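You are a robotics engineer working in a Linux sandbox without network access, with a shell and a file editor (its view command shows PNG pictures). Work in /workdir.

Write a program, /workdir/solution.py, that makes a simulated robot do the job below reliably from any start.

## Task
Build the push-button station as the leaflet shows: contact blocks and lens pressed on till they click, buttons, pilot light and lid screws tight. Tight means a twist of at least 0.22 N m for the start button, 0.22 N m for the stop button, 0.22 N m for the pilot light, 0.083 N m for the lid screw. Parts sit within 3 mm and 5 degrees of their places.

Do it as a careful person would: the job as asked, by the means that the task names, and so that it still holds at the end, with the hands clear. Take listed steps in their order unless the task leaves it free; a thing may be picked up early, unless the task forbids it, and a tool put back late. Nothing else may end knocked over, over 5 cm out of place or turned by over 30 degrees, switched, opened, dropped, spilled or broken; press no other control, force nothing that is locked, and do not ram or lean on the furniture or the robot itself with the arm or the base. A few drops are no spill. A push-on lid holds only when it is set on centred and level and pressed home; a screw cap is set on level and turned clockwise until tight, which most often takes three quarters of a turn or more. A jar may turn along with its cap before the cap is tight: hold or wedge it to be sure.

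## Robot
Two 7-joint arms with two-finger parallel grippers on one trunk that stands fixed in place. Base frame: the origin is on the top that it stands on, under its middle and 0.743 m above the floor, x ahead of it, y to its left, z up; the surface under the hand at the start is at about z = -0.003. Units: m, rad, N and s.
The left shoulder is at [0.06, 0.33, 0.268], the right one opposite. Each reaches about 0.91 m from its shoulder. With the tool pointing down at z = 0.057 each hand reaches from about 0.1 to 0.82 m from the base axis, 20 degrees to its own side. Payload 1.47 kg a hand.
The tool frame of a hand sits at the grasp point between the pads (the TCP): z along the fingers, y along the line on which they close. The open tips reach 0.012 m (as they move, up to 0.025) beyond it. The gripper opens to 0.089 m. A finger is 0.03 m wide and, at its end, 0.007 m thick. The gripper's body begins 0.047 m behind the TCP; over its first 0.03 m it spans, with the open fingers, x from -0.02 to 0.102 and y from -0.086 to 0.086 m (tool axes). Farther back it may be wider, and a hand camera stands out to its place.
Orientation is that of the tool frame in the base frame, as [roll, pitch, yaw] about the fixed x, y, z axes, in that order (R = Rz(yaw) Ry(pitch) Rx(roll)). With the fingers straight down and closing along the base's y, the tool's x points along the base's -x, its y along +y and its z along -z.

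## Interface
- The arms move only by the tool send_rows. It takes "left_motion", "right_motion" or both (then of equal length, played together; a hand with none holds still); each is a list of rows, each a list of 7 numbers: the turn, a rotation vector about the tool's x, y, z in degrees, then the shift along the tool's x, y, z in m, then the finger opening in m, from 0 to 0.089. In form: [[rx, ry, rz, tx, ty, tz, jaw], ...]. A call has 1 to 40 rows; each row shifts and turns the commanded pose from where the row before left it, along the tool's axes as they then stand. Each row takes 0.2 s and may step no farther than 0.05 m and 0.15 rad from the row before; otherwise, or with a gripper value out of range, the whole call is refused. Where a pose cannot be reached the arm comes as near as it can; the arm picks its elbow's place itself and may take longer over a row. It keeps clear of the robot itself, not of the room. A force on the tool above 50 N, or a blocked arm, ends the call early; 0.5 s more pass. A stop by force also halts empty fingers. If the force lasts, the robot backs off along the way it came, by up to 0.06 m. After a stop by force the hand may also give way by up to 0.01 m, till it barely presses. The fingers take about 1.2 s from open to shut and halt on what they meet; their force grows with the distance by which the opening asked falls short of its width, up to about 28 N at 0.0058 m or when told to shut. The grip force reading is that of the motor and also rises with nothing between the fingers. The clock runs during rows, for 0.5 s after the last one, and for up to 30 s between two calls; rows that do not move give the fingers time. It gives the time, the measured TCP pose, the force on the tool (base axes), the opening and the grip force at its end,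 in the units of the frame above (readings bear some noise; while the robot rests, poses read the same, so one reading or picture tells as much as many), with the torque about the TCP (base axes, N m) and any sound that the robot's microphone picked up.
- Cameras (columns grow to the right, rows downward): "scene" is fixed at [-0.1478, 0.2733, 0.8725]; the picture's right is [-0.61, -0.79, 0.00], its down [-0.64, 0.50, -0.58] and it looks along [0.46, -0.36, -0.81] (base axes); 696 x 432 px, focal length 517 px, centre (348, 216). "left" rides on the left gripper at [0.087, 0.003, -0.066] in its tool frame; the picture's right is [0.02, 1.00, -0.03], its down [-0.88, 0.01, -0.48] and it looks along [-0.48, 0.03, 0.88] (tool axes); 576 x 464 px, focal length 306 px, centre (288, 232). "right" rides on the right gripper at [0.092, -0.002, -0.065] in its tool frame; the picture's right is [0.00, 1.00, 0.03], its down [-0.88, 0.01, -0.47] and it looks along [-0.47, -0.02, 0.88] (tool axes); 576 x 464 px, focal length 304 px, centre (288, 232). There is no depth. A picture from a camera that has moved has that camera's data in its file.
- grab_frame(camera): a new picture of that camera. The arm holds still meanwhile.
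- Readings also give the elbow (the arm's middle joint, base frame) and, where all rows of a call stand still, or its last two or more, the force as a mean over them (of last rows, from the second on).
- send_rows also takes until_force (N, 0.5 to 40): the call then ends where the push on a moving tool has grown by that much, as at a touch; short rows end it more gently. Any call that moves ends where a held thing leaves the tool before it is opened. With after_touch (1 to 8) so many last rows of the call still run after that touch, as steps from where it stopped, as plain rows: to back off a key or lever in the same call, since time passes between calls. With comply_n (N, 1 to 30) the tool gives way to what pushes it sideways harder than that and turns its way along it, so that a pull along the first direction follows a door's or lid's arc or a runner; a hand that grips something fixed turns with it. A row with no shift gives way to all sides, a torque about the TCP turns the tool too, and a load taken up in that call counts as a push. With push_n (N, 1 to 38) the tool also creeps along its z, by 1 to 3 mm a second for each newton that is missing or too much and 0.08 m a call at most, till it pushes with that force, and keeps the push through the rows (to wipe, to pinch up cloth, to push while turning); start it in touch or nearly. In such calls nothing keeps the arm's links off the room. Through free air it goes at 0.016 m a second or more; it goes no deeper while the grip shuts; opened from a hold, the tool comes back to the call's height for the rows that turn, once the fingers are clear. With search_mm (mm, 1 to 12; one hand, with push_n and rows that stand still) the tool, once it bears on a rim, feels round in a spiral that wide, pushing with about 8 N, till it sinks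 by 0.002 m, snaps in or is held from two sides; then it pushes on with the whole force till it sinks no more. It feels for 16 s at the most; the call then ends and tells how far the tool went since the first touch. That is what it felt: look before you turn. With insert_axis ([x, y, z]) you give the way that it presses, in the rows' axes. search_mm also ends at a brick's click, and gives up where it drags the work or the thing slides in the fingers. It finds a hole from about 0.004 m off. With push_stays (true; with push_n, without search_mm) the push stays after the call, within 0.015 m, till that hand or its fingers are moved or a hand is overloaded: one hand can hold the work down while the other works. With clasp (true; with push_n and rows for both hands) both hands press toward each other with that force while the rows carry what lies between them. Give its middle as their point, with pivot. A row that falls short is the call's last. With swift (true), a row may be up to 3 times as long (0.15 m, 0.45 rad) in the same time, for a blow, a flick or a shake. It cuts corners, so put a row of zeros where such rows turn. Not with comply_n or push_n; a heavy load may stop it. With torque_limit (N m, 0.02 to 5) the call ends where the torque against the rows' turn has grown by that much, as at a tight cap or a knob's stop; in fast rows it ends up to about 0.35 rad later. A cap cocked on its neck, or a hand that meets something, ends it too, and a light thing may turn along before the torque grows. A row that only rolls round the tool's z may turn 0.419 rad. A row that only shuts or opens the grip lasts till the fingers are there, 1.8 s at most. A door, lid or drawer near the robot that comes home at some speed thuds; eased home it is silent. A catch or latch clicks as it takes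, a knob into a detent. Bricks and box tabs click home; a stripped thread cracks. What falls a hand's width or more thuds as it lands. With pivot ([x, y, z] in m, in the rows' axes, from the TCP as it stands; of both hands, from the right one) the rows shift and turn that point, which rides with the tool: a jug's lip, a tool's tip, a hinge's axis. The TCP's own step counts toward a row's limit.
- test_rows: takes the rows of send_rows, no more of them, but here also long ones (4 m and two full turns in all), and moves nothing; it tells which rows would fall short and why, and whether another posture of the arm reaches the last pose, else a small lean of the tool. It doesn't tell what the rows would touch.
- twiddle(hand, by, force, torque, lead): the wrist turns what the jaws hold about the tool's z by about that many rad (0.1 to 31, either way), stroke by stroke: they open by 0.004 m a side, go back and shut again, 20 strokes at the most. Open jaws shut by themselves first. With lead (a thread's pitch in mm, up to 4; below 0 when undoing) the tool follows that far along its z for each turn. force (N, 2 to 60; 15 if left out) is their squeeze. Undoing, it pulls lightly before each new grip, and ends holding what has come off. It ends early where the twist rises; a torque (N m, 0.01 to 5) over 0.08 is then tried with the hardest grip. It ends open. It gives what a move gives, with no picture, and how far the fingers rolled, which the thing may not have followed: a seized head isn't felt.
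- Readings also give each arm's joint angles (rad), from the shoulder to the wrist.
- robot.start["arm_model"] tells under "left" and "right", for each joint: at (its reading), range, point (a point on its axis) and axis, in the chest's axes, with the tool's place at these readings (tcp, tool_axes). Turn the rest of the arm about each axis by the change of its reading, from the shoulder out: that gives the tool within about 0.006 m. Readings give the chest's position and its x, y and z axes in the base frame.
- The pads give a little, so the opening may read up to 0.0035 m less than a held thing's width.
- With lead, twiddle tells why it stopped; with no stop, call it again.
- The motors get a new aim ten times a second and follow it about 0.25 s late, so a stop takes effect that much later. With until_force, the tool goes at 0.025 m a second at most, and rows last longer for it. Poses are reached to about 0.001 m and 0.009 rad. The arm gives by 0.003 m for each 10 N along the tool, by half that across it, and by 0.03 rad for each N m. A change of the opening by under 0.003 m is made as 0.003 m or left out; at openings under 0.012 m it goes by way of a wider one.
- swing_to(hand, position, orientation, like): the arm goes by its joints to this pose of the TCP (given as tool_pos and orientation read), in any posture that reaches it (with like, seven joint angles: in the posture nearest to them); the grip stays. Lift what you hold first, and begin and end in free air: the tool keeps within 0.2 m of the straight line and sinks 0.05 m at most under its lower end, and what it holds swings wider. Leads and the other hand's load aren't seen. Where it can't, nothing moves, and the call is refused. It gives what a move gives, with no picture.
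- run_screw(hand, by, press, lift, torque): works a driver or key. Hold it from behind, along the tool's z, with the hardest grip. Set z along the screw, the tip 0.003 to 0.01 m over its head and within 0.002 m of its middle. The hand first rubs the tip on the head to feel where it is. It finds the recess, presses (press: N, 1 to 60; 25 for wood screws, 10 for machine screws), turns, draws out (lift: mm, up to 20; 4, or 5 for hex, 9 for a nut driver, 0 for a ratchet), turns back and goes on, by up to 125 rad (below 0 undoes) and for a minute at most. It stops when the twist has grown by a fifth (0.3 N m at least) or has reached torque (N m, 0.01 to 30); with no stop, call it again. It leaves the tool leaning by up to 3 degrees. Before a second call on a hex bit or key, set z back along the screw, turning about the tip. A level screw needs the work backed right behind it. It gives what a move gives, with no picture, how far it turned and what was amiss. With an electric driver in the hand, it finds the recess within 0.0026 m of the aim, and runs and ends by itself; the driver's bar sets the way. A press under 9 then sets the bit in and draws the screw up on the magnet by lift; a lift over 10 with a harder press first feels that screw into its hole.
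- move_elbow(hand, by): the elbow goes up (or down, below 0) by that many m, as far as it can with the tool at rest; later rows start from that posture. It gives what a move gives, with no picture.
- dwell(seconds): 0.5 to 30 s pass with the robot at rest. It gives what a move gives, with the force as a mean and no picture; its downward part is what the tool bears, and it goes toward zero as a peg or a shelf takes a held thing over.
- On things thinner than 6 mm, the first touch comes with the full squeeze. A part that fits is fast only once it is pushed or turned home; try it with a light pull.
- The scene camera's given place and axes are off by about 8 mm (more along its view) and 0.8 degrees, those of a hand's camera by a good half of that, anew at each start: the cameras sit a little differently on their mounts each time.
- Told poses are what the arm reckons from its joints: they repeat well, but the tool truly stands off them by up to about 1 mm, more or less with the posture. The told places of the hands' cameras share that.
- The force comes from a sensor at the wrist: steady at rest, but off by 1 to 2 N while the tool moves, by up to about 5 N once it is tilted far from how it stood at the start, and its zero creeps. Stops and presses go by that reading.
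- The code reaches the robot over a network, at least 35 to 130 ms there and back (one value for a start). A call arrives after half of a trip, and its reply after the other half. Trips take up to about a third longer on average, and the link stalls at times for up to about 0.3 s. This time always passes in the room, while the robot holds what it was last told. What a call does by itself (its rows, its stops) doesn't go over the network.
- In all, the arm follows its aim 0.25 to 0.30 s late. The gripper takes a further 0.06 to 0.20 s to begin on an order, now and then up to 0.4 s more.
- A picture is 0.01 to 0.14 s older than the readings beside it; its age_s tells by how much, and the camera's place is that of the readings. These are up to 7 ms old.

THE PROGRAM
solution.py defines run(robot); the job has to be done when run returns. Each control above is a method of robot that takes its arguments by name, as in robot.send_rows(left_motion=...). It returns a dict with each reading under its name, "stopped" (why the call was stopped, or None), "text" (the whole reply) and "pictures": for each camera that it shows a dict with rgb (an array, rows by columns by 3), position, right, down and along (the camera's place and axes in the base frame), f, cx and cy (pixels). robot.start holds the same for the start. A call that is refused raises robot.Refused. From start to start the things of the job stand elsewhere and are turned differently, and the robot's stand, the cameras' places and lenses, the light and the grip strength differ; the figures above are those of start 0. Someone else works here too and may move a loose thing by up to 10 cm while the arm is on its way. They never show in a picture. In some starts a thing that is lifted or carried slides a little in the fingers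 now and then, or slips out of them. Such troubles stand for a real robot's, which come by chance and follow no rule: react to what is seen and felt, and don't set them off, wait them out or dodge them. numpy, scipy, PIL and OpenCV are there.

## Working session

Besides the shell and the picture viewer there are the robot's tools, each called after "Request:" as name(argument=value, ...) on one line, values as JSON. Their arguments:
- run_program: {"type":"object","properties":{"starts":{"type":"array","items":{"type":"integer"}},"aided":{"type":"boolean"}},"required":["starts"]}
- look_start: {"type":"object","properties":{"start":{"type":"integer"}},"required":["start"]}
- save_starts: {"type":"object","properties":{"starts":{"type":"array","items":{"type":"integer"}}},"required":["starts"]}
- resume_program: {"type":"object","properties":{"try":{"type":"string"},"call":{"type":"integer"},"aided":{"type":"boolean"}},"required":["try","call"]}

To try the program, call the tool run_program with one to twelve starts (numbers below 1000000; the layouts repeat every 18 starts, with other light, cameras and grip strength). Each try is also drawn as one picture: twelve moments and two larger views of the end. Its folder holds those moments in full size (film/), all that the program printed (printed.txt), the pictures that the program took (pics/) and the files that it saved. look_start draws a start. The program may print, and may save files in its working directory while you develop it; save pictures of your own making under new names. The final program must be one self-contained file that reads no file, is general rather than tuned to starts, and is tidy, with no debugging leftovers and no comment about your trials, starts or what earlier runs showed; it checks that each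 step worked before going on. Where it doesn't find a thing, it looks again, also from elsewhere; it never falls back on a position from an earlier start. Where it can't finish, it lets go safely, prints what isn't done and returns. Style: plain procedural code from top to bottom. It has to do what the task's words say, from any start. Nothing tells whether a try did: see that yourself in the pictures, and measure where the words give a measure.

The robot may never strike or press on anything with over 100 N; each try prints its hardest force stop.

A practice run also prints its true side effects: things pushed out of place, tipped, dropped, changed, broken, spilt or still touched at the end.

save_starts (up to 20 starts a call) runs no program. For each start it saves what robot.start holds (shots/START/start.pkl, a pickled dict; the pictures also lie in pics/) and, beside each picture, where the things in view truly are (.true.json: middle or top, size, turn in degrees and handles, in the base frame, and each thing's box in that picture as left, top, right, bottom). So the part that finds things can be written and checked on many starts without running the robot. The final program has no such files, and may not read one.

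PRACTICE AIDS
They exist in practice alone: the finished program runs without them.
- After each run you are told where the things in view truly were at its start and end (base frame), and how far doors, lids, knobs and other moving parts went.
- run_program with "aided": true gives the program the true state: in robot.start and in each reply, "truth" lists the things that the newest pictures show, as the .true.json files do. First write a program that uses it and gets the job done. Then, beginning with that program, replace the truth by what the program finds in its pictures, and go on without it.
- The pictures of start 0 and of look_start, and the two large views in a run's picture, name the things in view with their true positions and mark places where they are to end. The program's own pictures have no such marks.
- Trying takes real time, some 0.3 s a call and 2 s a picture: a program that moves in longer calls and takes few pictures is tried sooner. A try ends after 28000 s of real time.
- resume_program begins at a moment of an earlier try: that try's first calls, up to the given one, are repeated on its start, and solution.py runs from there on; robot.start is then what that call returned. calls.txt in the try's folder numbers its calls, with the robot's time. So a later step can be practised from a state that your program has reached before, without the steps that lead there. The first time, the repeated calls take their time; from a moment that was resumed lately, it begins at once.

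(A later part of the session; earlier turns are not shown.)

```bash
cd /workdir && cat src/p5_survey.py
```

```text
# ---------------------------------------------------------------- maps of the table

def cell_points(z=0.0):
    return np.dstack(np.meshgrid(np.arange(MAP_SIZE[0]), np.arange(MAP_SIZE[1]), [0])) * CELL + vec(*MAP_CORNER, z)


def on_map(view, image, z):
    """The image as it falls on the map's cells at this height."""
    camera = np.array([[view["f"], 0, view["mid"][0]], [0, view["f"], view["mid"][1]], [0, 0, 1]]) @ view["C"].T
    warp = camera @ np.c_[EX * CELL, EY * CELL, vec(*MAP_CORNER, z) - view["c"]]
    ahead = warp[2, 0] * np.arange(MAP_SIZE[0]) + warp[2, 1] * np.arange(MAP_SIZE[1])[:, None] + warp[2, 2] > 0
    return cv2.warpPerspective(image, warp, MAP_SIZE, flags=cv2.INTER_NEAREST | cv2.WARP_INVERSE_MAP) * ahead


def cell_of(points):
    index = np.clip(np.round((points[..., :2] - MAP_CORNER) / CELL).astype(int), 0, np.array(MAP_SIZE) - 1)
    return index[..., 1], index[..., 0]


def disc(cells):
    return cv2.getStructuringElement(cv2.MORPH_ELLIPSE, (2 * cells + 1, 2 * cells + 1))


def foot_plates():
    """The cells that the plates under the robot's shoulders cover."""
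    return np.any([(np.abs(cell_points() - shoulder(hand))[..., :2] < (0.082, 0.067)).all(-1) for hand in HANDS], 0)


def plain_patches(view):
    """Labels the smooth patches whose tint is near the table's; the wall is one of them."""
    tone = cv2.GaussianBlur(tones(view), (0, 0), 2)
    slope = np.hypot(*(cv2.Sobel(tone[..., 2], cv2.CV_32F, k, 1 - k) for k in (0, 1))) / 8
    plain = (norm(tone[..., :2] - S["tint"][view["hand"]]) < 0.15) & (slope < 0.013) & (paint(view) > 0)
    return cv2.connectedComponents(cv2.erode(np.uint8(plain), disc(3)), connectivity=4, ltype=cv2.CV_16U)[1]


def find_wall(views):
    """Grows the known table top; the wall rises at that edge of it which has plain surface beyond."""
    points, top = cell_points(), S["home"]
    patches = [on_map(view, plain_patches(view), S["table"]) * (norm(points - view["c"]) < 1.0) for view in views]
    bare = [on_map(view, paint(view), S["table"]) & bit("table") > 0 for view in views]
    plain = sum(labels > 0 for labels in patches)
    for _ in range(4):
        votes = 0
        for labels, mask in zip(patches, bare):
            known = np.bincount(labels[top & mask], minlength=labels.max() + 1) / (np.bincount(labels.ravel()) + 1)
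            votes = votes + ((known > 0.04)[labels] & mask & (labels > 0))
        pieces = cv2.connectedComponents(cv2.erode(np.uint8(S["home"] | (votes > 0.5 * plain)), disc(1)))[1]
        top = pieces == np.median(pieces[S["home"]])
    S["top"] = top
    top, plain = (points[::3, ::3][mask[::3, ::3]] for mask in (top, plain > 0))
    best = -1
    for azimuth in range(-75, 76):
        normal = turn(EZ, azimuth)[:, 0]
        edge = np.percentile(top @ normal, 99.8)
        score = np.sum(top @ normal > edge - 0.05) * (50 + np.sum(np.abs(plain @ normal - edge - 0.1) < 0.08))
        if score > best:
            best, S["wall"] = score, (normal, edge + 0.012)


def carve(view):
    """Lowers the height map wherever the view looks through to the bare table."""
    bare = cv2.erode(np.uint8(paint(view) & bit("table") > 0), disc(1))
    for height in LAYERS:
        clear = on_map(view, bare, S["table"] + height) > 0
        S["height"][clear] = np.minimum(S["height"][clear], height)
        if abs(height - 0.15) < MM:
            S["aloft"] &= ~clear


def colour_votes(views, colours, z):
    """Per cell, the share of the views that show these colours at this height; near views count more."""
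    votes, seen = np.zeros((2,) + MAP_SIZE[::-1], np.float32)
    for view in views:
        x, y = (np.float32(MAP_CORNER[k] + CELL * np.arange(MAP_SIZE[k]) - view["c"][k]) for k in (0, 1))
        weight = np.maximum(x ** 2 + y[:, None] ** 2 + np.float32(view["c"][2] ** 2), 0.14) ** -2
        flat = on_map(view, paint(view), z)
        votes += weight * np.mean([flat & bit(colour) > 0 for colour in colours], 0, np.float32)
        seen += weight * (flat > 0)
    return votes / np.maximum(seen, 1e-6)


# ---------------------------------------------------------------- finding parts

def views_of(point, views, most):
    """The nearest views that have the point in sight."""
    showing = [view for view in views if unblocked(view, point + lattice([EX, EY], [0.01] * 2, 0.01)).all()]
    return sorted(showing, key=lambda view: norm(view["c"] - point))[:most]


def main_colour(kind):
    marks = {"base": "black", "lid": "yellow", "box": "yellow", "lens": "amber", "screw": "metal", "start": "green",
             "stop": "red", "pilot": "white", "driver": "red"}
    return marks.get(kind.split()[0], kind.split()[0])


def likely_places(kind, way, views, allowed):
    """Where patches of the kind's colour and size show in the views."""
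    body = resting(kind, way, np.zeros(3))
    shape = body["shape"]
    marked = (shape["colour"] == COLOURS.index(main_colour(kind))) & ((shape["normal"] @ way.T)[:, 2] > 0.5)
    top = to_world(body, shape["skin"][marked] if marked.any() else shape["skin"])
    colours = {"white": ("white", "bright", "bright")}.get(main_colour(kind), [main_colour(kind)])
    votes = colour_votes(views, colours, np.median(top[:, 2]))
    if kind == "screw":
        votes *= 1 - 0.5 * colour_votes(views, ["table"], np.median(top[:, 2]))
        votes = (votes - cv2.morphologyEx(votes, cv2.MORPH_OPEN, disc(5))) * ~foot_plates()
    votes *= allowed
    width = max(0.7 * np.sqrt(top[:, :2].var(0).sum()) / CELL, 1.5)
    soft = cv2.GaussianBlur(votes, (0, 0), width)
    halo = cv2.GaussianBlur(votes, (0, 0), 2.5 * width)
    peaks = (soft == cv2.dilate(soft, disc(int(width)))) & (soft > 0.1) & (halo < 0.75 * soft)
    return cell_points(middle(body)[2])[peaks][np.argsort(-(soft - 1.7 * halo)[peaks])]


def handle_places(views):
    """Where the screwdriver's colours show one over the other, above a wooden stand."""
    votes = sum(colour_votes(views, [colour], S["table"] + z) for colour, z in (("wood", 0.035), ("black", 0.165), ("red", 0.2)))
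    votes = cv2.GaussianBlur(votes, (0, 0), 3) * open_ground()
    peaks = (votes == cv2.dilate(votes, disc(25))) & (votes > 0.8)
    return cell_points()[peaks][np.argsort(-votes[peaks])]


def settled(body, views, others):
    """The best fit within some millimetres of the body's place on the table, with its mark."""
    shift = best_shift(body, views, lattice([EX, EY], [6 * MM] * 2, 0.6 * MM), 1.5, others)[0]
    fits = [refine({**body, "t": body["t"] + k * shift}, views, ON_TABLE, others, reaches=(6, 4, 3, 2, 2, 1)) for k in (0, 1)]
    return max(({**fit, "mark": judge(fit, views, others)} for fit in fits), key=lambda fit: fit["mark"])


def search(kind, way, place, views, span=None, others=()):
    """The best fit of a part that rests this way near the place, with its mark."""
    size = norm(np.ptp(S["shapes"][kind]["cloud"], axis=0))
    span = span or 0.006 + 0.15 * size
    shifts = lattice([EX, EY], [span] * 2, max(span / 9, 1.2 * MM))
    trials = []
    for yaw in np.arange(0, 1 if is_round(kind) and abs(way[2, 2]) > 0.99 else 360, 4 if size > 0.1 else 12):
        body = resting(kind, turn(EZ, yaw) @ way, place)
        shift, score = best_shift(body, views, shifts, 2.0, others)
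        trials.append((score, {**body, "t": body["t"] + shift}))
    scores = np.array([score for score, _ in trials])
    peaks = np.flatnonzero((scores >= np.roll(scores, 1)) & (scores >= np.roll(scores, -1)))
    fits = [refine(trials[k][1], views, ON_TABLE, others) for k in peaks[np.argsort(-scores[peaks])][:4]]
    two_ended = family(kind) in ("screw", "block") and abs(way[2, 2]) < 0.5
    if two_ended:
        fits += [turned(fit, turn(EZ, 180)) for fit in fits[:2]]
    fits = [settled(fit, views, others) if size > 0.1 or two_ended else fit for fit in fits]
    return max(({**fit, "mark": judge(fit, views, others)} for fit in fits), key=lambda fit: fit["mark"])


def tracked(body, views, others):
    """The best fit of a large part that may have been pushed some way, from coarse to fine."""
    for span, sway in ((0.11, 10), (0.05, 4), (0.02, 1.5), (0.008, 0.6)):
        shifts = lattice([EX, EY], [span] * 2, span / 12.5)
        trials = [turned(body, turn(EZ, k * sway)) for k in range(-4, 5)]
        body, (shift, _) = max(((trial, best_shift(trial, views, shifts, 2.0, others)) for trial in trials), key=lambda pair: pair[1][1])
        body["t"] += shift
    return settled(body, views, others)


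def is_large(kind):
    return kind in ("base", "lid", "box")


def convincing(fit):
    return fit["mark"] > (0.2 if fit["kind"] == "base" else 0.26)


def overlap(a, b):
    """The larger share of either body's outline points that lie within the other."""
    return max(inside(one["shape"], to_body(one, to_world(two, two["shape"]["cloud"][::5])), 1.5 * MM).mean()
               for one, two in ((a, b), (b, a)))


def face_down(body, views):
    """Whether the body is a plate whose lettering ought to show and does not."""
    strip = to_world(body, (lattice([EX, EY], [11, 2.5], 0.7) + vec(0, -24, 4)) * MM)
    contrasts = [np.log(sample(view["soft"], project(view, strip)).mean(1) + 6).std() * norm(view["c"] - body["t"])
                 for view in views if unblocked(view, strip).all()]
    return family(body["kind"]) == "plate" and body["R"][2, 2] > 0.7 and np.median(contrasts or 1) < 0.018


def rated(fit, views):
    """The fit with its merit, which is its mark less what other things right beside it make doubtful."""
    if face_down(fit, views):
        fit = {**fit, "t": to_world(fit, 4 * MM * EZ), "R": fit["R"] @ turn(EY, 180)}
    return {**fit, "merit": fit["mark"] * (0.2 + 0.8 * surround(fit, views, "table") ** 2)}


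def sightings(kind, ways, views, allowed, most):
    """Fits of this kind at the likeliest places that no other part takes, the best first."""
    found, allowed = [], allowed & (cv2.dilate(footprints(placed()), disc(2)) == 0)
    for way in ways:
        for place in likely_places(kind, way, views, allowed)[:most]:
            near = views_of(place, views, 3)
            if near:
                found.append(rated(search(kind, way, place, near), near))
    distinct = []
    for fit in sorted(found, key=lambda fit: -fit["merit"]):
        if all(overlap(fit, other) < 0.4 for other in distinct + placed()):
            distinct.append(fit)
    return distinct


def filled(mask):
    """The cells within the outline of the mask."""
    cells = np.zeros(MAP_SIZE[::-1], np.uint8)
    return cv2.fillConvexPoly(cells, cv2.convexHull(cv2.findNonZero(np.uint8(mask))), 1) if mask.any() else cells


def table_top():
    return filled(S["top"]) > 0


def open_ground():
    """The table top within reach, but for the robot's feet and the leaflet."""
    points, covered = cell_points()[..., :2], (S["height"] > 0) & table_top()
    leaflet = opened(covered & (points @ S["wall"][0][:2] > S["wall"][1] - 0.3), 35)
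    leaflet = cv2.dilate(cv2.dilate(leaflet, disc(17)) & opened(covered, 12), disc(7))
    return (cv2.erode(filled(S["top"]), disc(8)) > leaflet) & (from_columns(points) > 0.065) & (from_columns(points) < 0.88)


def find_parts(views):
    """Takes the parts that the views leave no doubt about; the colourful ones come first."""
    allowed = open_ground()
    kinds = {part["kind"] for part in S["parts"] if part["t"] is None} - {"driver"}
    for kind in sorted(kinds, key=lambda kind: (main_colour(kind) not in HUES, is_round(kind), kind)):
        wanted = [part for part in S["parts"] if part["kind"] == kind and part["t"] is None]
        for part, fit in zip(wanted, sightings(kind, resting_ways(kind)[:1], views, allowed, 16 if kind == "screw" else 8)):
            if fit["merit"] > max(0.26, 0.85 * fit["mark"] * (family(kind) in ("plate", "screw"))):
                part.update(fit)


def footprints(parts):
    mask = np.zeros(MAP_SIZE[::-1], np.uint8)
    for part in parts:
        cells = np.int32(cell_of(to_world(part, part["shape"]["cloud"]))[::-1]).T.copy()
        cv2.fillConvexPoly(mask, cv2.convexHull(cells), 1)
    return mask


def opened(mask, cells):
    return cv2.morphologyEx(np.uint8(mask), cv2.MORPH_OPEN, disc(cells))


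def map_fixtures():
    """Points on all that stands on the table but the parts: stands, the screwdriver, the leaflet and the robot."""
    parts, points = footprints(part for part in placed() if part is not S["driver"]), cell_points()
    standing, from_wall = (S["height"] > 0.006) & table_top(), S["wall"][1] - points @ S["wall"][0]
    cores = opened(standing & (cv2.dilate(parts, disc(4)) == 0), 3)
    height = S["height"] * standing * cv2.dilate(cores, disc(4)) * (cv2.dilate(parts, disc(1)) == 0)
    S["height"][(height == 0) & (cv2.dilate(parts, disc(8)) > 0)] = 0
    handle = cv2.dilate(opened(S["aloft"] & (height > 0.03), 3), disc(2)) > 0
    low = (cv2.dilate(np.uint8(handle), disc(22)) == 0) & S["wooden"]
    height[low] = np.minimum(height[low], 0.025)
    height[handle] = np.maximum(height[handle], 0.23)
    if "stand" in S:
        around = norm((points - S["stand"])[..., :2]) < 0.07
        height[around] = np.minimum(height[around], 0.075)
    leaflet = opened((height > 0) & (from_wall > 0) & (from_wall < 0.3), 35)
    if leaflet.any():
        foot = np.percentile(from_wall[leaflet > 0], 99.5) + 0.006
        face = (cv2.dilate(leaflet, disc(18)) > 0) & (from_wall < foot)
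        height[face] = np.minimum(S["height"] * (height > 0), 2.4 * (foot - from_wall))[face]
    for hand in HANDS:
        out = (points - shoulder(hand))[..., :2]
        height[np.abs(out).max(-1) < 0.08] = 0.003 * (height > 0)[np.abs(out).max(-1) < 0.08]
        height[norm(out) < 0.066] = 0.02
        height[norm(out) < 0.056] = LAYERS[-1]
    height[norm(points) < 0.056] = LAYERS[-1]
    clouds = []
    for low, high in zip(LAYERS, LAYERS[1:]):
        above = np.uint8(height > low + MM)
        outer = (above > cv2.erode(above, disc(2))) | (above > 0) & (height < high + MM)
        gap = 2 if low < 0.06 else 4
        clouds.append(points[::gap, ::gap][outer[::gap, ::gap]] + EZ * (S["table"] + high - 2 * MM))
    S["fixtures"], S["taken"] = np.vstack(clouds), (height > 0) | ~table_top()


# ---------------------------------------------------------------- looking around

def snap(hand):
    """A picture from the hand. It hangs free for that, so its force and twist readings are the sensor's zero."""
    picture = S["robot"].grab_frame(camera=hand)["pictures"][hand]
    S["unloaded"][hand], S["untwisted"] = reading(hand, "force"), reading(hand, "wrist_torque")[2]
    return make_view(picture, hand, tool(hand), float(reading(hand, "width")))


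def camera_pose(hand, target, distance, R):
    """The tool pose with these axes whose camera has the target in its middle."""
    place, along = S["camera"][hand]
    return target - R @ (place + distance * along), R


def learn_tint(hand, views):
    """The table's tint in this hand's camera, from the ground between the shoulders and the hands."""
    points = cell_points(S["table"])[S["home"]][::20]
    seen = np.vstack([sample(tones(view), project(view, points[unblocked(view, points)]))[:, :2] for view in views])
    tint = np.median(seen, 0)
    for radius in (0.15, 0.08, 0.06):
        tint = np.median(seen[norm(seen - tint) < max(radius, np.percentile(norm(seen - tint), 10))], 0)
    S["tint"][hand] = tint


def begin(robot):
    S.update(robot=robot, last=robot.start, scale=1.0, table=-0.005, working="left", camera={}, aim={},
             tint={}, level={}, jaw={hand: OPEN for hand in HANDS}, mount={hand: np.zeros(6) for hand in HANDS},
             wall=(EX, 0.55), shapes=kit_shapes(), height=np.full(MAP_SIZE[::-1], LAYERS[-1], np.float32),
             aloft=np.ones(MAP_SIZE[::-1], bool), brace=None, clicks=0, avoid=[], shaken=False,
             unloaded={hand: np.zeros(3) for hand in HANDS})
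    S["in a row"], S["steps"] = 0, [[{"kind": kind, "seat": vec(*seat)} for kind, *seat in step] for step in STEPS]
    S["base"], S["driver"] = {"kind": "base"}, {"kind": "driver"}
    S["parts"] = [S["base"], *sum(S["steps"], []), S["driver"]]
    for part in S["parts"]:
        part.update(shape=S["shapes"][part["kind"]], t=None)
    S["in vain"] = {kind: [] for kind in S["shapes"]}
    load_arms(robot.start)
    corners, S["resting"] = [], {hand: spine(hand, reading(hand, "joint angles")) for hand in HANDS}
    for hand in HANDS:
        picture, (p, R) = robot.start["pictures"][hand], tool(hand)
        S["camera"][hand] = ((picture["position"] - p) @ R, picture["along"] @ R)
        corners += [shoulder(hand) * [1, 0.6, 0] + 0.04 * EX, 0.75 * p]
    S["ahead"] = (tool("left")[0] + tool("right")[0]) / 2
    home = cv2.convexHull(np.int32(cell_of(np.array(corners))[::-1]).T.copy())
    S["home"] = cv2.fillConvexPoly(np.zeros(MAP_SIZE[::-1], np.uint8), home, 1) > 0
    S["fixtures"] = lattice([EX, EY], [0.6, 0.8], 0.03) + vec(0.5, 0, 0.25)


def look_around(hand):
    """Pictures all round from near the hand's start; they also show how its camera sits."""
    p, R = tool(hand)
    out = (p - shoulder(hand)) * [1, 1, 0]
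    move(hand, vec(*p[:2], max(p[2], 0.36)))
    place, views = vec(*(shoulder(hand) + unit(out) * min(norm(out), 0.36))[:2], 0.36), []
    side = -np.sign(wrist_roll(hand))
    for roll, jaw in ((135, OPEN), (45, 0.05), (-45, 0.015), (-135, OPEN)):
        S["jaw"][hand] = jaw
        move(hand, place, pointing_down(heading(out) + side * roll))
        views.append(snap(hand))
    rough_mount(hand, views)
    for view in views:
        set_mount(view, S["mount"][hand])
    learn_tint(hand, views)
    return views


def view_from(hand, target, distance, leans, azimuths=range(0, 360, 30)):
    """A picture with the target in its middle, from the easiest of these poses; None if there is none."""
    choices = [(azimuth, lean) for azimuth in azimuths for lean in leans]
    poses = [camera_pose(hand, target, distance, pointing_down(*choice)) for choice in choices]
    q, cost = postures(hand, poses)
    cost += [0.04 * abs(lean - leans[0]) + 0.2 * norm(rotvec(R.T @ tool(hand)[1])) for (_, lean), (_, R) in zip(choices, poses)]
    cloud = obstacles(coarse=True)
    for k in np.argsort(cost)[:np.isfinite(cost).sum()]:
        points = spine(hand, q[k])
        if min(path_clearance(hand, *zip(poses[k]), cloud), arm_clearance(points, cloud), self_clearance(hand, points) - 0.02) > 0.02:
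            work_with(hand)
            return snap(hand) if fly(hand, *poses[k]) else None
    return None


def close_ups(hand, target, distance, leans=(0, 14, -10, 28), count=3):
    """Pictures of the target from all round."""
    sector = 360 // count
    views = [view_from(hand, target, distance, leans, range(first, first + sector - 30, 20)) for first in range(0, 360, sector)]
    return [view for view in views if view]


def nearest_hand(point):
    return min(HANDS, key=lambda hand: norm(point - shoulder(hand)))


def sweep(offset):
    """Pictures straight down on the table, in rows along the wall."""
    normal, distance = S["wall"]
    along = np.cross(EZ, normal)
    centre = S["ahead"] @ along
    spots = [normal * (distance - back - offset) + along * (centre + side + offset) + 0.41 * EZ
             for side in (0.42, 0.21, 0, -0.21, -0.42) for back in (0.26, 0.5)]
    views, top = [], table_top()
    for hand in sorted(HANDS, key=lambda hand: hand != S["working"]):
        for spot in spots:
            if nearest_hand(spot) == hand and top[cell_of(spot)]:
                views.append(view_from(hand, spot, 0, (28, 14, 0)))
    return [view for view in views if view]


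def calibrate(views):
    """Finds the lid and the base, and from them the kit's scale, the table's height and the cameras' seats."""
    base, (lid,) = S["base"], S["steps"][2]
    base["t"] = lid["t"] = None
    fits = []
    for S["scale"] in (0.95, 1.0, 1.05):
        fits += [(fit["mark"], S["scale"], fit) for fit in sightings("lid", [np.eye(3)], views, open_ground(), 2)]
    need(fits, "the lid was not found")
    _, S["scale"], fit = max(fits, key=lambda entry: entry[0])
    lid.update(fit)
    fine_mount(nearest_hand(lid["t"]), views, [lid], (6, 4, 3, 2, 2, 1))
    S["table"] = lid["t"][2]
    fits = sightings("base", [np.eye(3)], views, open_ground(), 3)
    need(fits, "the base was not found")
    base.update(fits[0])
    map_fixtures()
    scales = []
    for hand in sorted(HANDS, key=lambda hand: hand != nearest_hand(lid["t"])):
        near = min((lid, base), key=lambda part: norm(part["t"] - shoulder(hand)) + 0.25 * (part is base))
        close = close_ups(hand, middle(near), 0.2) or close_ups(hand, middle(near), 0.33, (28, -14, 42))
        need(close, "there is no view of the station")
        views += close
        for _ in range(2):
            fit = search(near["kind"], np.eye(3), middle(near), close)
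            if fit["mark"] > judge(near, close):
                near.update(fit)
            fine_mount(hand, views, [base, lid])
        need(judge(near, close) > 0.25, f"the {near['kind']} was not found")
        S["table"] = S["level"][hand] = near["t"][2]
        scales += [S["scale"]] * len(close) * (2 if near is lid else 1)
    S["scale"] = np.mean(scales)
    base["t"][2] = lid["t"][2] = S["table"]


def propped(fit, views, others):
    """Fits near this one in which the part lies on or against something."""
    tips = [np.eye(3)] + [turn(turn(EZ, k) @ np.cross(EZ, fit["R"][:, 1] + 0.01 * EX), 14) for k in range(0, 360, 90)]
    found = []
    for tip in tips[:1 if is_round(fit["kind"]) else 5]:
        body = refine(turned({**fit, "t": fit["t"] + 5 * MM * EZ}, tip), views, LOOSE, others, reaches=(12, 10, 8, 6, 4, 3, 2, 2))
        tilted = angle_between(body["R"][2], fit["R"][2]) > 3.5 and (fit["kind"] == "driver" or not is_round(fit["kind"]))
        if to_world(body, body["shape"]["cloud"])[:, 2].min() - S["table"] > (-2.5 if tilted else 2.5) * MM:
            found.append({**body, "mark": judge(body, views, others) - 0.1})
    return found


def inspect(kind, place):
    """The best fit, in close-ups, of a part of this kind near the place; None if there is no view of it."""
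    hand, distance = nearest_hand(place), 0.24 if is_large(kind) or kind == "driver" else 0.17
    views = close_ups(hand, place, distance) or close_ups(hand, place, distance + 0.1, (14, 28, -14, 42))
    others = [part for part in placed() if norm(middle(part) - place) < 0.12]
    near, fits = norm((cell_points() - place)[..., :2]) < 0.03, []
    for k, way in enumerate(resting_ways(kind)[:4] if views else []):
        fit = search(kind, way, [*likely_places(kind, way, views, near), place][0], views, others=others)
        fits += [{**fit, "mark": fit["mark"] - 0.02 * k} for fit in [fit] + propped(fit, views, others)]
    return rated(max(fits, key=lambda fit: fit["mark"]), views) if fits else None


def pick_out(part, views, allowed):
    """Checks the likeliest sightings of the part from near by and takes the best, if it convinces.
    Places that were checked in vain before fall back in the queue."""
    kind, fits = part["kind"], []
    found = [fit for fit in sightings(kind, resting_ways(kind), views, allowed, 16 if kind == "screw" else 6) if fit["merit"] > 0.06]
    found.sort(key=lambda fit: -fit["merit"] * 0.4 ** sum(norm(middle(fit) - place) < 0.015 for place in S["in vain"][kind]))
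    for sighting in found[:3]:
        if all(fit["merit"] < 0.3 and fit["mark"] < 0.5 for fit in fits):
            fit = inspect(kind, middle(sighting))
            if fit and (fit["mark"] > 0.45 or fit["merit"] > 0.22 if kind == "screw" else fit["mark"] > 0.3):
                fits += [fit] if all(overlap(fit, other) < 0.4 for other in placed()) else []
            else:
                S["in vain"][kind].append(middle(sighting))
    if fits:
        part.update(max(fits, key=lambda fit: fit["mark"] + fit["merit"]))
        map_fixtures()


def look_near(part, hint):
    """Looks for a part on the table round the place where it was last seen."""
    place = vec(*hint[:2], S["table"])
    near = norm(cell_points(S["table"]) - place) < 0.25
    pick_out(part, close_ups(nearest_hand(place), place, 0.3, (14, 28, 0, -14)), open_ground() & near)


def look_on_station(part):
    """Looks for a part that has come to lie in the base or on the lid."""
    base, kind, fits = S["base"], part["kind"], []
    views, over = close_ups(nearest_hand(base["t"]), middle(base), 0.2), cv2.dilate(footprints([base]), disc(8)) > 0
    others = [base] + [other for other in placed() if other.get("seated")]
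    over &= footprints(other for other in others if kind == "screw" and family(other["kind"]) == "plate") == 0
    for level in np.array((4, 11, 24, 37) if base["kind"] == "base" else (58, 62)) * MM * S["scale"]:
        lowered = [{**view, "c": view["c"] - level * EZ} for view in views]
        for way in resting_ways(kind)[:4]:
            for place in likely_places(kind, way, lowered, over)[:3]:
                fit = search(kind, way, place, lowered, others=[{**other, "t": other["t"] - level * EZ} for other in others])
                fit["t"] = fit["t"] + level * EZ
                fits.append({**fit, "mark": judge(fit, views, others)})
    for fit in sorted(fits, key=lambda fit: -fit["mark"])[:4]:
        tipped = propped(fit, views, others) + [refine(fit, views, (2 * MM,) * 3 + (0.1,) * 3, others, reaches=(6, 4, 3, 2, 2, 1))]
        fits += [{**body, "mark": judge(body, views, others) - 0.03} for body in tipped]
    fits = [fit for fit in fits if fit["mark"] > (0.28 if kind == "screw" else 0.36) and all(overlap(fit, other) < 0.3 for other in others[1:])]
    if fits:
        part.update(rated(max(fits, key=lambda fit: fit["mark"]), views))


def look_for(part):
    """Finds a part whose place is not known."""
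    for offset in (0.04, -0.06):
        if part["t"] is None:
            pick_out(part, sweep(offset), open_ground())
        if part["t"] is None and part is not S["base"]:
            look_on_station(part)
    need(part["t"] is not None, f"the {part['kind']} was not found")


def survey():
    """Finds the wall, the fixtures and the parts."""
    views = look_around("left") + look_around("right")
    find_wall(views)
    park("right")
    for offset in (0, 0.08, -0.08):
        views += sweep(offset)
        find_wall(views)
        for view in views:
            carve(view)
        S["wooden"] = cv2.dilate(opened(colour_votes(views, ["wood"], S["table"] + 0.01) > 0.6, 3), disc(10)) > 0
        if attempt(calibrate, views):
            break
    need(len(S["level"]) == 2, "the base and the lid were not found")
    find_parts(views)
    map_fixtures()
    for part in reversed(S["parts"][:-1]):
        if part["t"] is None:
            pick_out(part, views, open_ground())
    S["handles"] = handle_places(views)
```

```bash
cd /workdir && cat src/p4_motion.py
```

```text
# ---------------------------------------------------------------- arms: kinematics and room

def load_arms(start):
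    chest, axes = np.array(start["chest position"]), np.array(start["chest axes"]).T
    S["arm"] = {}
    for hand in HANDS:
        model = start["arm_model"][hand]
        S["arm"][hand] = {"at": np.array(model["at"]), "range": np.array(model["range"]),
                          "point": np.array(model["point"]) @ axes.T + chest, "axis": unit(model["axis"]) @ axes.T,
                          "tcp": axes @ model["tcp"] + chest, "R": spin(rotvec(axes @ np.array(model["tool_axes"]).T))}


def shoulder(hand):
    return S["arm"][hand]["point"][0]


def from_columns(points):
    """The level distance from the nearest of the shoulders and the mast between them."""
    return np.min([norm(points[..., :2] - foot[:2]) for foot in (*map(shoulder, HANDS), 0 * EZ)], 0)


def other_hand(hand):
    return HANDS[1 - HANDS.index(hand)]


def forward(hand, q):
    """Tool places, tool axes, joint points and joint axes for an array of postures."""
    arm = S["arm"][hand]
    R, t, points, axes = np.tile(np.eye(3), (len(q), 1, 1)), np.zeros((len(q), 3)), [], []
    for i, (point, axis) in enumerate(zip(arm["point"], arm["axis"])):
        points.append(R @ point + t)
        axes.append(R @ axis)
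        R = R @ spin(np.outer(q[:, i] - arm["at"][i], axis))
        t = points[-1] - R @ point
    return R @ arm["tcp"] + t, R @ arm["R"], np.stack(points, 1), np.stack(axes, 1)


def inverse(hand, p, R, q, rounds=30, margin=0.02):
    """Postures with a high elbow for arrays of poses, starting from q, and what they miss by."""
    low, high = S["arm"][hand]["range"].T + [[margin], [-margin]]
    low = np.where((np.arange(7) == 5) & (q > 0), 2 * margin, low)
    for k in range(rounds):
        p0, R0, points, axes = forward(hand, q)
        miss = np.c_[p - p0, 0.3 * rotvec(R @ R0.transpose(0, 2, 1))][..., None]
        JT = np.concatenate([np.cross(axes, p0[:, None] - points), 0.3 * axes], 2)
        drift = (-q * [0, 0, 0.3, 0, 0.05, 0, 0] * (k < rounds - 8))[..., None]
        for _ in range(2):
            J = JT.transpose(0, 2, 1)
            step = (drift + JT @ np.linalg.solve(J @ JT + 1e-4 * np.eye(6), miss - J @ drift))[..., 0]
            JT = JT * ~((q <= low) & (step < 0) | (q >= high) & (step > 0))[..., None]
        q = np.clip(q + step / np.maximum(1, np.abs(step).max(1, keepdims=True) / 0.5), low, high)
    return q, norm(miss[..., 0])


def strain(hand, q):
    """A cost that grows as postures near a joint's stop, a stretched arm or a straight wrist."""
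    low, high = S["arm"][hand]["range"].T
    slack = np.minimum(q - low, high - q)
    return (np.sum(np.maximum(0.45 - slack, 0) ** 2, 1) * 12 + np.abs(q[:, 2]) + 0.25 * np.abs(q[:, 4])
            + 0.08 * np.abs(q[:, 6]) + 4 * np.maximum(0.9 - q[:, 3], 0) + 3 * np.maximum(0.45 - q[:, 5], 0)
            + np.maximum(-0.9 - q[:, 1], 0) + np.maximum(np.abs(q[:, 4]) - 1.3, 0))


def postures(hand, poses):
    """The easiest posture for each pose and its cost, which is infinite out of reach."""
    p, R = (np.array([pose[k] for pose in poses]) for k in (0, 1))
    wrist = p - 0.25 * R[:, :, 2] - shoulder(hand)
    swivel = np.arctan2(wrist[:, 1], wrist[:, 0]) * np.sign(S["arm"][hand]["axis"][0][2])
    seeds = np.repeat([[0, 0, 0, 2, 0, 1.2, roll] for roll in (-2.0, 0.0, 2.0)], len(p), axis=0)
    seeds[:, 0] = np.tile(swivel, 3)
    q, miss = inverse(hand, np.tile(p, (3, 1)), np.tile(R, (3, 1, 1)), seeds, margin=0.08)
    cost = (strain(hand, q) + (miss > 0.5 * MM) * (100 + 1000 * miss)).reshape(3, -1)
    return q.reshape(3, -1, 7)[cost.argmin(0), np.arange(len(p))], np.where(cost.min(0) < 100, cost.min(0), np.inf)


def gripper_boxes(jaw):
    """Low and high corners of the boxes that hold one half of the gripper, in tool axes."""
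    w, t = jaw / MM / 2, pad_tip(jaw) / MM
    return np.array([[(-15.7, w, -47), (15.7, w + 7, t + 1)], [(-7.5, w, -47), (7.5, w + 14, t - 14)],
                     [(-19, w, -47), (19, w + 28, t - 38)], [(-20, 0, -80), (20, max(w + 42, 60), -47)],
                     [(20, 0, -140), (102, 24, -47)], [(-40, 0, -150), (40, 60, -77)],
                     [(-56, 0, -117), (-20, 16, -81)], [(-46, 0, -290), (46, 46, -150)]]) * MM


def lowest(boxes, up):
    """The least height of the gripper's boxes over the tool point, for an upward way in tool axes."""
    ups = np.array([up, up * [1, -1, 1]])[:, None]
    return np.minimum(boxes[:, 0] * ups, boxes[:, 1] * ups).sum(-1).min()


def over_table(p, R, jaw):
    return p[2] - S["table"] + lowest(gripper_boxes(jaw)[2:], R[2])


def clearance(p, R, jaw, cloud):
    """The gripper's distance from the cloud and the wall; the table counts for all but the fingers."""
    boxes, (normal, distance) = gripper_boxes(jaw), S["wall"]
    least = min(over_table(p, R, jaw), distance - p @ normal + lowest(boxes, -normal @ R) - 0.05)
    local = (cloud - p) @ R
    local[:, 1] = np.abs(local[:, 1])
    local = local[(local[:, 1] < 0.13) & (np.abs(local[:, 0] - 0.03) < 0.12) & (local[:, 2] < 0.07)]
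    for k, (low, high) in enumerate(boxes):
        out = np.maximum(low - local, local - high)
        gap = norm(np.maximum(out, 0)).min(initial=0.04)
        least = min(least, gap if k < 3 else gap - 4 * MM)
    return min(least, 0.036)


def spine(hand, q):
    """Points along the arm: six from the wrist to the elbow, then the upper arm, the hand and its camera."""
    p, R, points = (value[0] for value in forward(hand, q[None])[:3])
    return np.vstack([np.linspace(points[5], points[3], 6), np.linspace(points[2], points[1], 5),
                      p + np.array([(0, 0, -0.24), (0, 0, -0.17), (0, 0, -0.1), (0.06, 0, -0.1)]) @ R.T])


def arm_clearance(points, cloud):
    """The distance of the arm along these points from the table, the wall, the cloud and the unseen space overhead.
    The wrist bulges to one side."""
    forearm = np.vstack([points[:6], points[:2] + 0.035 * unit(np.cross(points[0] - points[11], points[12] - points[11]))])
    tall = cloud[cloud[:, 2] > forearm[:, 2].min() - 0.11]
    return min(norm(tall[:, None] - forearm).min(initial=1.0), forearm[:, 2].min() - S["table"], 0.81 - forearm[:, 2].max(),
               S["wall"][1] - (forearm @ S["wall"][0]).max() - 0.03) - 0.06


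def self_clearance(hand, points, other=None):
    """Its distance from the mast and from the other arm as it rests."""
    other = S["resting"][other_hand(hand)] if other is None else other
    return min(norm(points[:, :2]).min() - 0.095, norm(other[:, None] - points).min() - 0.135)


def placed(without=()):
    """The parts whose places are known and that are in no hand; what is seated goes with the base."""
    parts = [part for part in S["parts"] if part["t"] is not None and "held" not in part
             and not any(part is other for other in without)]
    return [part for part in parts if not part.get("seated") or parts[0] is S["base"]]


def obstacles(without=(), coarse=False, held=True):
    """Points on the fixtures, on the placed parts and, unless that is to be planned anew, on the hand that holds the station.
    Unless the screwdriver is known to be held or upright, all the ways in which it may lean in its stand are barred."""
    driver, bodies = S["driver"], placed(without)
    if "stand" in S and "held" not in driver and (driver["t"] is None or driver["R"][2, 2] < 0.9 and not without):
        bodies += [{**driver, "t": S["stand"], "R": turn(axis, 6)} for axis in (EX, EY, -EX, -EY)]
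    cloud = np.vstack([S["fixtures"]] + [to_world(body, body["shape"]["cloud"]) for body in bodies]
                      + ([S["brace"]["cloud"]] if held and S["brace"] else []))
    if coarse:
        cell = np.floor(cloud / 0.012).astype(np.int64) @ [1, 1000, 1000000]
        cloud = cloud[np.unique(cell, return_index=True)[1]]
    return cloud


# ---------------------------------------------------------------- arms: moves

def lose(part, how):
    """Gives up the step, as the part is no longer where it was thought to be; the base's old place stays barred meanwhile."""
    part.update(hint=middle(part), t=part["t"] if part is S["base"] else None, seated=False)
    part.pop("held", None)
    raise RuntimeError(f"the {part['kind']} {how}")


def command(control, **arguments):
    """Calls the robot, follows what the hands hold, and counts what has clicked home and not popped out again."""
    reply = S["last"] = getattr(S["robot"], control)(**arguments)
    heard = str(reply.get("heard", ""))
    S["clicks"] += heard.count("snap") - heard.count("pop")
    for part in S["parts"]:
        if "held" in part:
            hold(part["held"], part, *part["in hand"])
            if "left the tool" in str(reply["stopped"]) or reading(part["held"], "width") < part["width"] - 4 * MM:
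                lose(part, "slipped out of the fingers")
    return reply


def hold(hand, part, offset, axes):
    """Notes how the part sits in the hand."""
    p, R = tool(hand)
    part.update({"held": hand, "in hand": (offset, axes), "t": p + R @ offset, "R": R @ axes})


def reading(hand, name):
    return np.array(S["last"][f"{hand}_{name}"], float)


def tool(hand):
    return reading(hand, "tool_pos"), Rotation.from_euler("xyz", reading(hand, "orientation")).as_matrix()


def aim(hand):
    """The pose from which the next row starts: the last one asked, unless the free tool reads otherwise."""
    (p, R), (p0, R0) = tool(hand), S["aim"].get(hand, tool(hand))
    if norm(reading(hand, "force") - S["unloaded"][hand]) > 2.5:
        return p0, R0
    if norm(p - p0) > 1.3 * MM or norm(rotvec(R0.T @ R)) > 0.012:
        return p, R
    return p0 + 0.3 * (p - p0), R0 @ spin(0.3 * rotvec(R0.T @ R))


def send(hand, rows, **options):
    for first in range(0, len(rows), 40):
        motion = [[float(value) for value in row] for row in rows[first:first + 40]]
        reply = command("send_rows", **{f"{hand}_motion": motion}, **options)
        if reply["stopped"] or "push_n" in options:
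            S["aim"].pop(hand, None)
        if reply["stopped"]:
            break
    return reply


def hold_still(hand, rows=1, **options):
    return send(hand, [[0] * 6 + [S["jaw"][hand]]] * rows, **options)


def set_jaw(hand, jaw):
    S["jaw"][hand] = float(np.clip(jaw, 0, OPEN))
    hold_still(hand)
    return float(reading(hand, "width"))


def move(hand, p, R=None, step=0.035, **options):
    """Takes the tool along a straight line; falling short of the end counts as a stop."""
    p0, R0 = aim(hand)
    twist = np.zeros(3) if R is None else rotvec(R0.T @ R)
    count = int(np.ceil(max(norm(p - p0) / step, norm(twist) / 0.13, 1)))
    rows = [[*np.degrees(twist / count), *((p - p0) @ R0 @ spin(twist * k / count) / count), S["jaw"][hand]]
            for k in range(count)]
    S["aim"][hand] = p, R0 if R is None else R
    reply = send(hand, rows, **options)
    if not reply["stopped"] and "out of reach" in reply["text"] and norm(tool(hand)[0] - p) > 4 * MM:
        reply["stopped"] = "out of reach"
    return reply


def line_poses(start, end, gap=0.03):
    twist = rotvec(start[1].T @ end[1])
    shares = np.linspace(0, 1, int(max(norm(end[0] - start[0]) / gap, norm(twist) / 0.25)) + 2)
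    return start[0] + np.outer(shares, end[0] - start[0]), start[1] @ spin(np.outer(shares, twist))


def follow(hand, q, start, end):
    """The posture in which a straight move ends, or None where the arm cannot follow it."""
    for p, R in zip(*line_poses(start, end, 0.06)):
        q, miss = inverse(hand, p[None], R[None], q[None], 8)
        q = q[0]
        if miss[0] > MM:
            return None
    return q


def path_clearance(hand, places, axes, cloud):
    """The least room that the gripper and what it holds have along these poses."""
    least = min(clearance(p, R, max(S["jaw"][hand], 0.04), cloud) for p, R in zip(places, axes))
    for part in S["parts"]:
        if part.get("held") == hand:
            offset, axes_in_hand = part["in hand"]
            points = to_world({**part, "t": offset, "R": axes_in_hand}, part["shape"]["outline"])
            for p, R in zip(places, axes):
                world = points @ R.T + p
                near = cloud[(cloud[:, 2] > world[:, 2].min() - 0.04) & (norm(cloud - p) < 0.2)]
                least = min(least, norm(near[:, None] - world).min(initial=1.0) - 0.008, world[:, 2].min() - S["table"])
    return least


def raised(hand, pose, q, height):
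    """The pose lifted to a height: clear of the robot's columns, off the wrist's stop and within the arm's length."""
    p, R, arm = vec(*pose[0][:2], max(pose[0][2], height)), pose[1], S["arm"][hand]
    rise = p[2] - pose[0][2]
    bulge = (p - shoulder(other_hand(hand)) - 0.06 * EX)[:2]
    lack = max(0.23 - from_columns(p), 0.19 - norm(bulge), 0.19 - norm(bulge + 0.06 * R[:2, 0]))
    outs = p + np.clip(lack, 0, rise) * np.array([turn(EZ, azimuth)[:, 0] for azimuth in range(-60, 61, 20)])
    p = outs[np.argmax(from_columns(outs) + 0.3 * outs[:, 0])]
    roll = np.clip(np.clip(q[6], -2.7, 2.7) - q[6], -4 * rise, 4 * rise)
    wrist = p - 0.25 * R[:, 2] - shoulder(hand)
    excess = norm(wrist[:2]) - np.sqrt(max(0.68 ** 2 - wrist[2] ** 2, 0.01))
    return p - unit(wrist * [1, 1, 0]) * np.clip(excess, 0, rise), R @ spin(roll * arm["axis"][6] @ arm["R"])


def is_clear(hand, start, end, cloud):
    """Whether a straight move has room enough, or at least nearly as much as its ends have."""
    places, axes = line_poses(start, end, 0.015)
    ends = path_clearance(hand, places[[0, -1]], axes[[0, -1]], cloud)
    return path_clearance(hand, places, axes, cloud) >= min(0.02, 0.8 * ends - MM, ends)


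def swing_clearance(hand, q0, q1, cloud):
    path = q0 + np.outer(np.linspace(0, 1, int(np.abs(q1 - q0).max() / 0.12) + 4), q1 - q0)
    (places, axes), spines = forward(hand, path)[:2], [spine(hand, q) for q in path[::2]]
    return min(path_clearance(hand, places, axes, cloud), places[:, 2].min() - S["table"] - 0.04,
               *(min(arm_clearance(points, cloud), self_clearance(hand, points) + 0.015) for points in spines))


def work_with(hand):
    """Clears the other hand away and takes over the table's height as this hand reckons it."""
    if S["working"] != hand:
        if not S["brace"]:
            park(S["working"])
        step = S["level"].get(hand, S["table"]) - S["table"]
        for part in placed():
            part["t"] = part["t"] + EZ * step
        S.update(working=hand, table=S["table"] + step)


def travel(hand, p, R):
    """Takes the hand from free air to a pose in free air, over whatever stands between."""
    work_with(hand)
    arrived = fly(hand, p, R) or (S["last"]["stopped"] in (None, "out of reach")
                                  and norm(tool(hand)[0] - p) + 0.1 * norm(rotvec(R.T @ tool(hand)[1])) < 0.016)
    if S["brace"] and not arrived:
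        S["avoid"].append((S["brace"]["hand"], *S["brace"]["pose"]))
    need(arrived, f"the {hand} arm did not get through")


def park_pose(hand):
    """Out to the hand's side or, where the wall is near, up beside its shoulder."""
    side, (normal, distance) = np.sign(shoulder(hand)[1]), S["wall"]
    room = distance - shoulder(hand) @ normal - 0.19
    azimuth, out = side * 80, vec(0.44, 0, 0.08)
    if room < max(0.25, turn(EZ, azimuth) @ out @ normal):
        azimuth, out = heading(normal) - side * np.degrees(np.arccos(np.clip(room / 0.26, -1, 1))), vec(0.26, 0, 0.2)
    return shoulder(hand) + turn(EZ, azimuth) @ out, pointing_down(azimuth)


def parked(hand):
    return postures(hand, [park_pose(hand)])[0][0]


def park(hand):
    fly(hand, *park_pose(hand))
    S["resting"] = {side: spine(side, reading(side, "joint angles") if side == hand else parked(side)) for side in HANDS}


def swing(hand, q, pose=None, splits=3):
    """Goes by the joints to a posture. A wide arc is done in halves, so that the robot does not cut it short."""
    path = np.linspace(reading(hand, "joint angles"), q, 9)
    places, axes = forward(hand, path)[:2]
    chord, pose = np.linspace(places[0], places[-1], 30), pose or (places[-1], axes[-1])
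    if not splits or norm(places[:, None] - chord).min(1).max() < 0.12 and places[:, 2].min() > chord[:, 2].min() - 0.035:
        try:
            command("swing_to", hand=hand, position=pose[0].tolist(), like=q.tolist(),
                    orientation=Rotation.from_matrix(pose[1]).as_euler("xyz").tolist())
            S["aim"][hand] = pose
            return not S["last"]["stopped"]
        except S["robot"].Refused:
            splits = min(splits, 1)
    return splits > 0 and swing(hand, path[4], None, splits - 1) and swing(hand, q, pose, splits - 1)


def swing_route(hand, q0, q1, cloud, room, direct):
    """The postures by which the arm gets from one to the other: directly, or drawn in on the way."""
    for share in (1,) if direct else (0.5, 0.7, 0.3):
        via = q0 + share * (q1 - q0)
        if share < 1:
            via[1:6] = -0.45, 0, 2.15, 0, 1.44
        if swing_clearance(hand, q0, via, cloud) > room and (share == 1 or swing_clearance(hand, via, q1, cloud) > room):
            return [via, q1][share == 1:]
    return []


def goes_straight(hand, pose, q1, cloud):
    """Whether a straight move gets to the pose unhindered, and in about this posture."""
    q = follow(hand, reading(hand, "joint angles"), tool(hand), pose)
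    return q is not None and np.abs(q - q1).max() < 0.5 and is_clear(hand, tool(hand), pose, cloud)


def hop(hand, p, R):
    """Goes straight to a near pose, else up, across by the joints and down; it ends where the arm takes another posture."""
    cloud, start, q0 = obstacles(coarse=True), tool(hand), reading(hand, "joint angles")
    q1 = postures(hand, [(p, R)])[0][0]
    if norm(p - start[0]) < 0.15 and norm(rotvec(start[1].T @ R)) < 0.6 and goes_straight(hand, (p, R), q1, cloud):
        return not move(hand, p, R)["stopped"]
    for room, direct, height in itertools.product((0.018, 0.004, 0), (True, False), (0.09, 0.12, 0.15, 0.19, 0.25, 0.32, 0.39)):
        over_start, over_goal = raised(hand, start, q0, S["table"] + height), raised(hand, (p, R), q1, S["table"] + height)
        qa, qb = follow(hand, q0, start, over_start), follow(hand, q1, (p, R), over_goal)
        qa = q0 if qa is None else qa
        stages = [] if qb is None else swing_route(hand, qa, qb, cloud, room, direct)
        if stages and is_clear(hand, start, over_start, cloud) and is_clear(hand, over_goal, (p, R), cloud):
            if norm(over_start[0] - start[0]) > 5 * MM and move(hand, *over_start)["stopped"]:
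                return False
            if np.abs(reading(hand, "joint angles") - qa).max() > 0.45:
                return False
            if not all(swing(hand, q, over_goal if q is stages[-1] else None) for q in stages):
                if S["last"]["stopped"] or not goes_straight(hand, over_goal, qb, cloud) or move(hand, *over_goal)["stopped"]:
                    return False
            return (norm(over_goal[0] - p) < 2 * MM or not move(hand, p, R)["stopped"]) and norm(tool(hand)[0] - p) < 0.01
    return False


def unwind(hand):
    """Swings a contorted arm some of the way to its parking posture; tells whether it moved."""
    q0, cloud = reading(hand, "joint angles"), obstacles(coarse=True)
    tries = q0 + (parked(hand) - q0) * np.clip(np.random.uniform(-0.2, 1.4, (60, 7)), 0, 1)
    room = min(0.01, swing_clearance(hand, q0, q0, cloud) - MM)
    for q in tries[np.argsort(strain(hand, tries))] if strain(hand, q0[None])[0] > 1.5 else ():
        if swing_clearance(hand, q0, q, cloud) > room:
            swing(hand, q, splits=2)
            if np.abs(reading(hand, "joint angles") - q0).max() > 0.02:
                return True
    return False


def fly(hand, p, R):
    """Gets the hand to the pose by hops, as long as it meets nothing; tells whether it did."""
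    for _ in range(5):
        before = S["last"]
        if hop(hand, p, R):
            return True
        if S["last"] is before and not unwind(hand) or "out of reach" not in (S["last"]["stopped"] or "out of reach"):
            break
    return False
```

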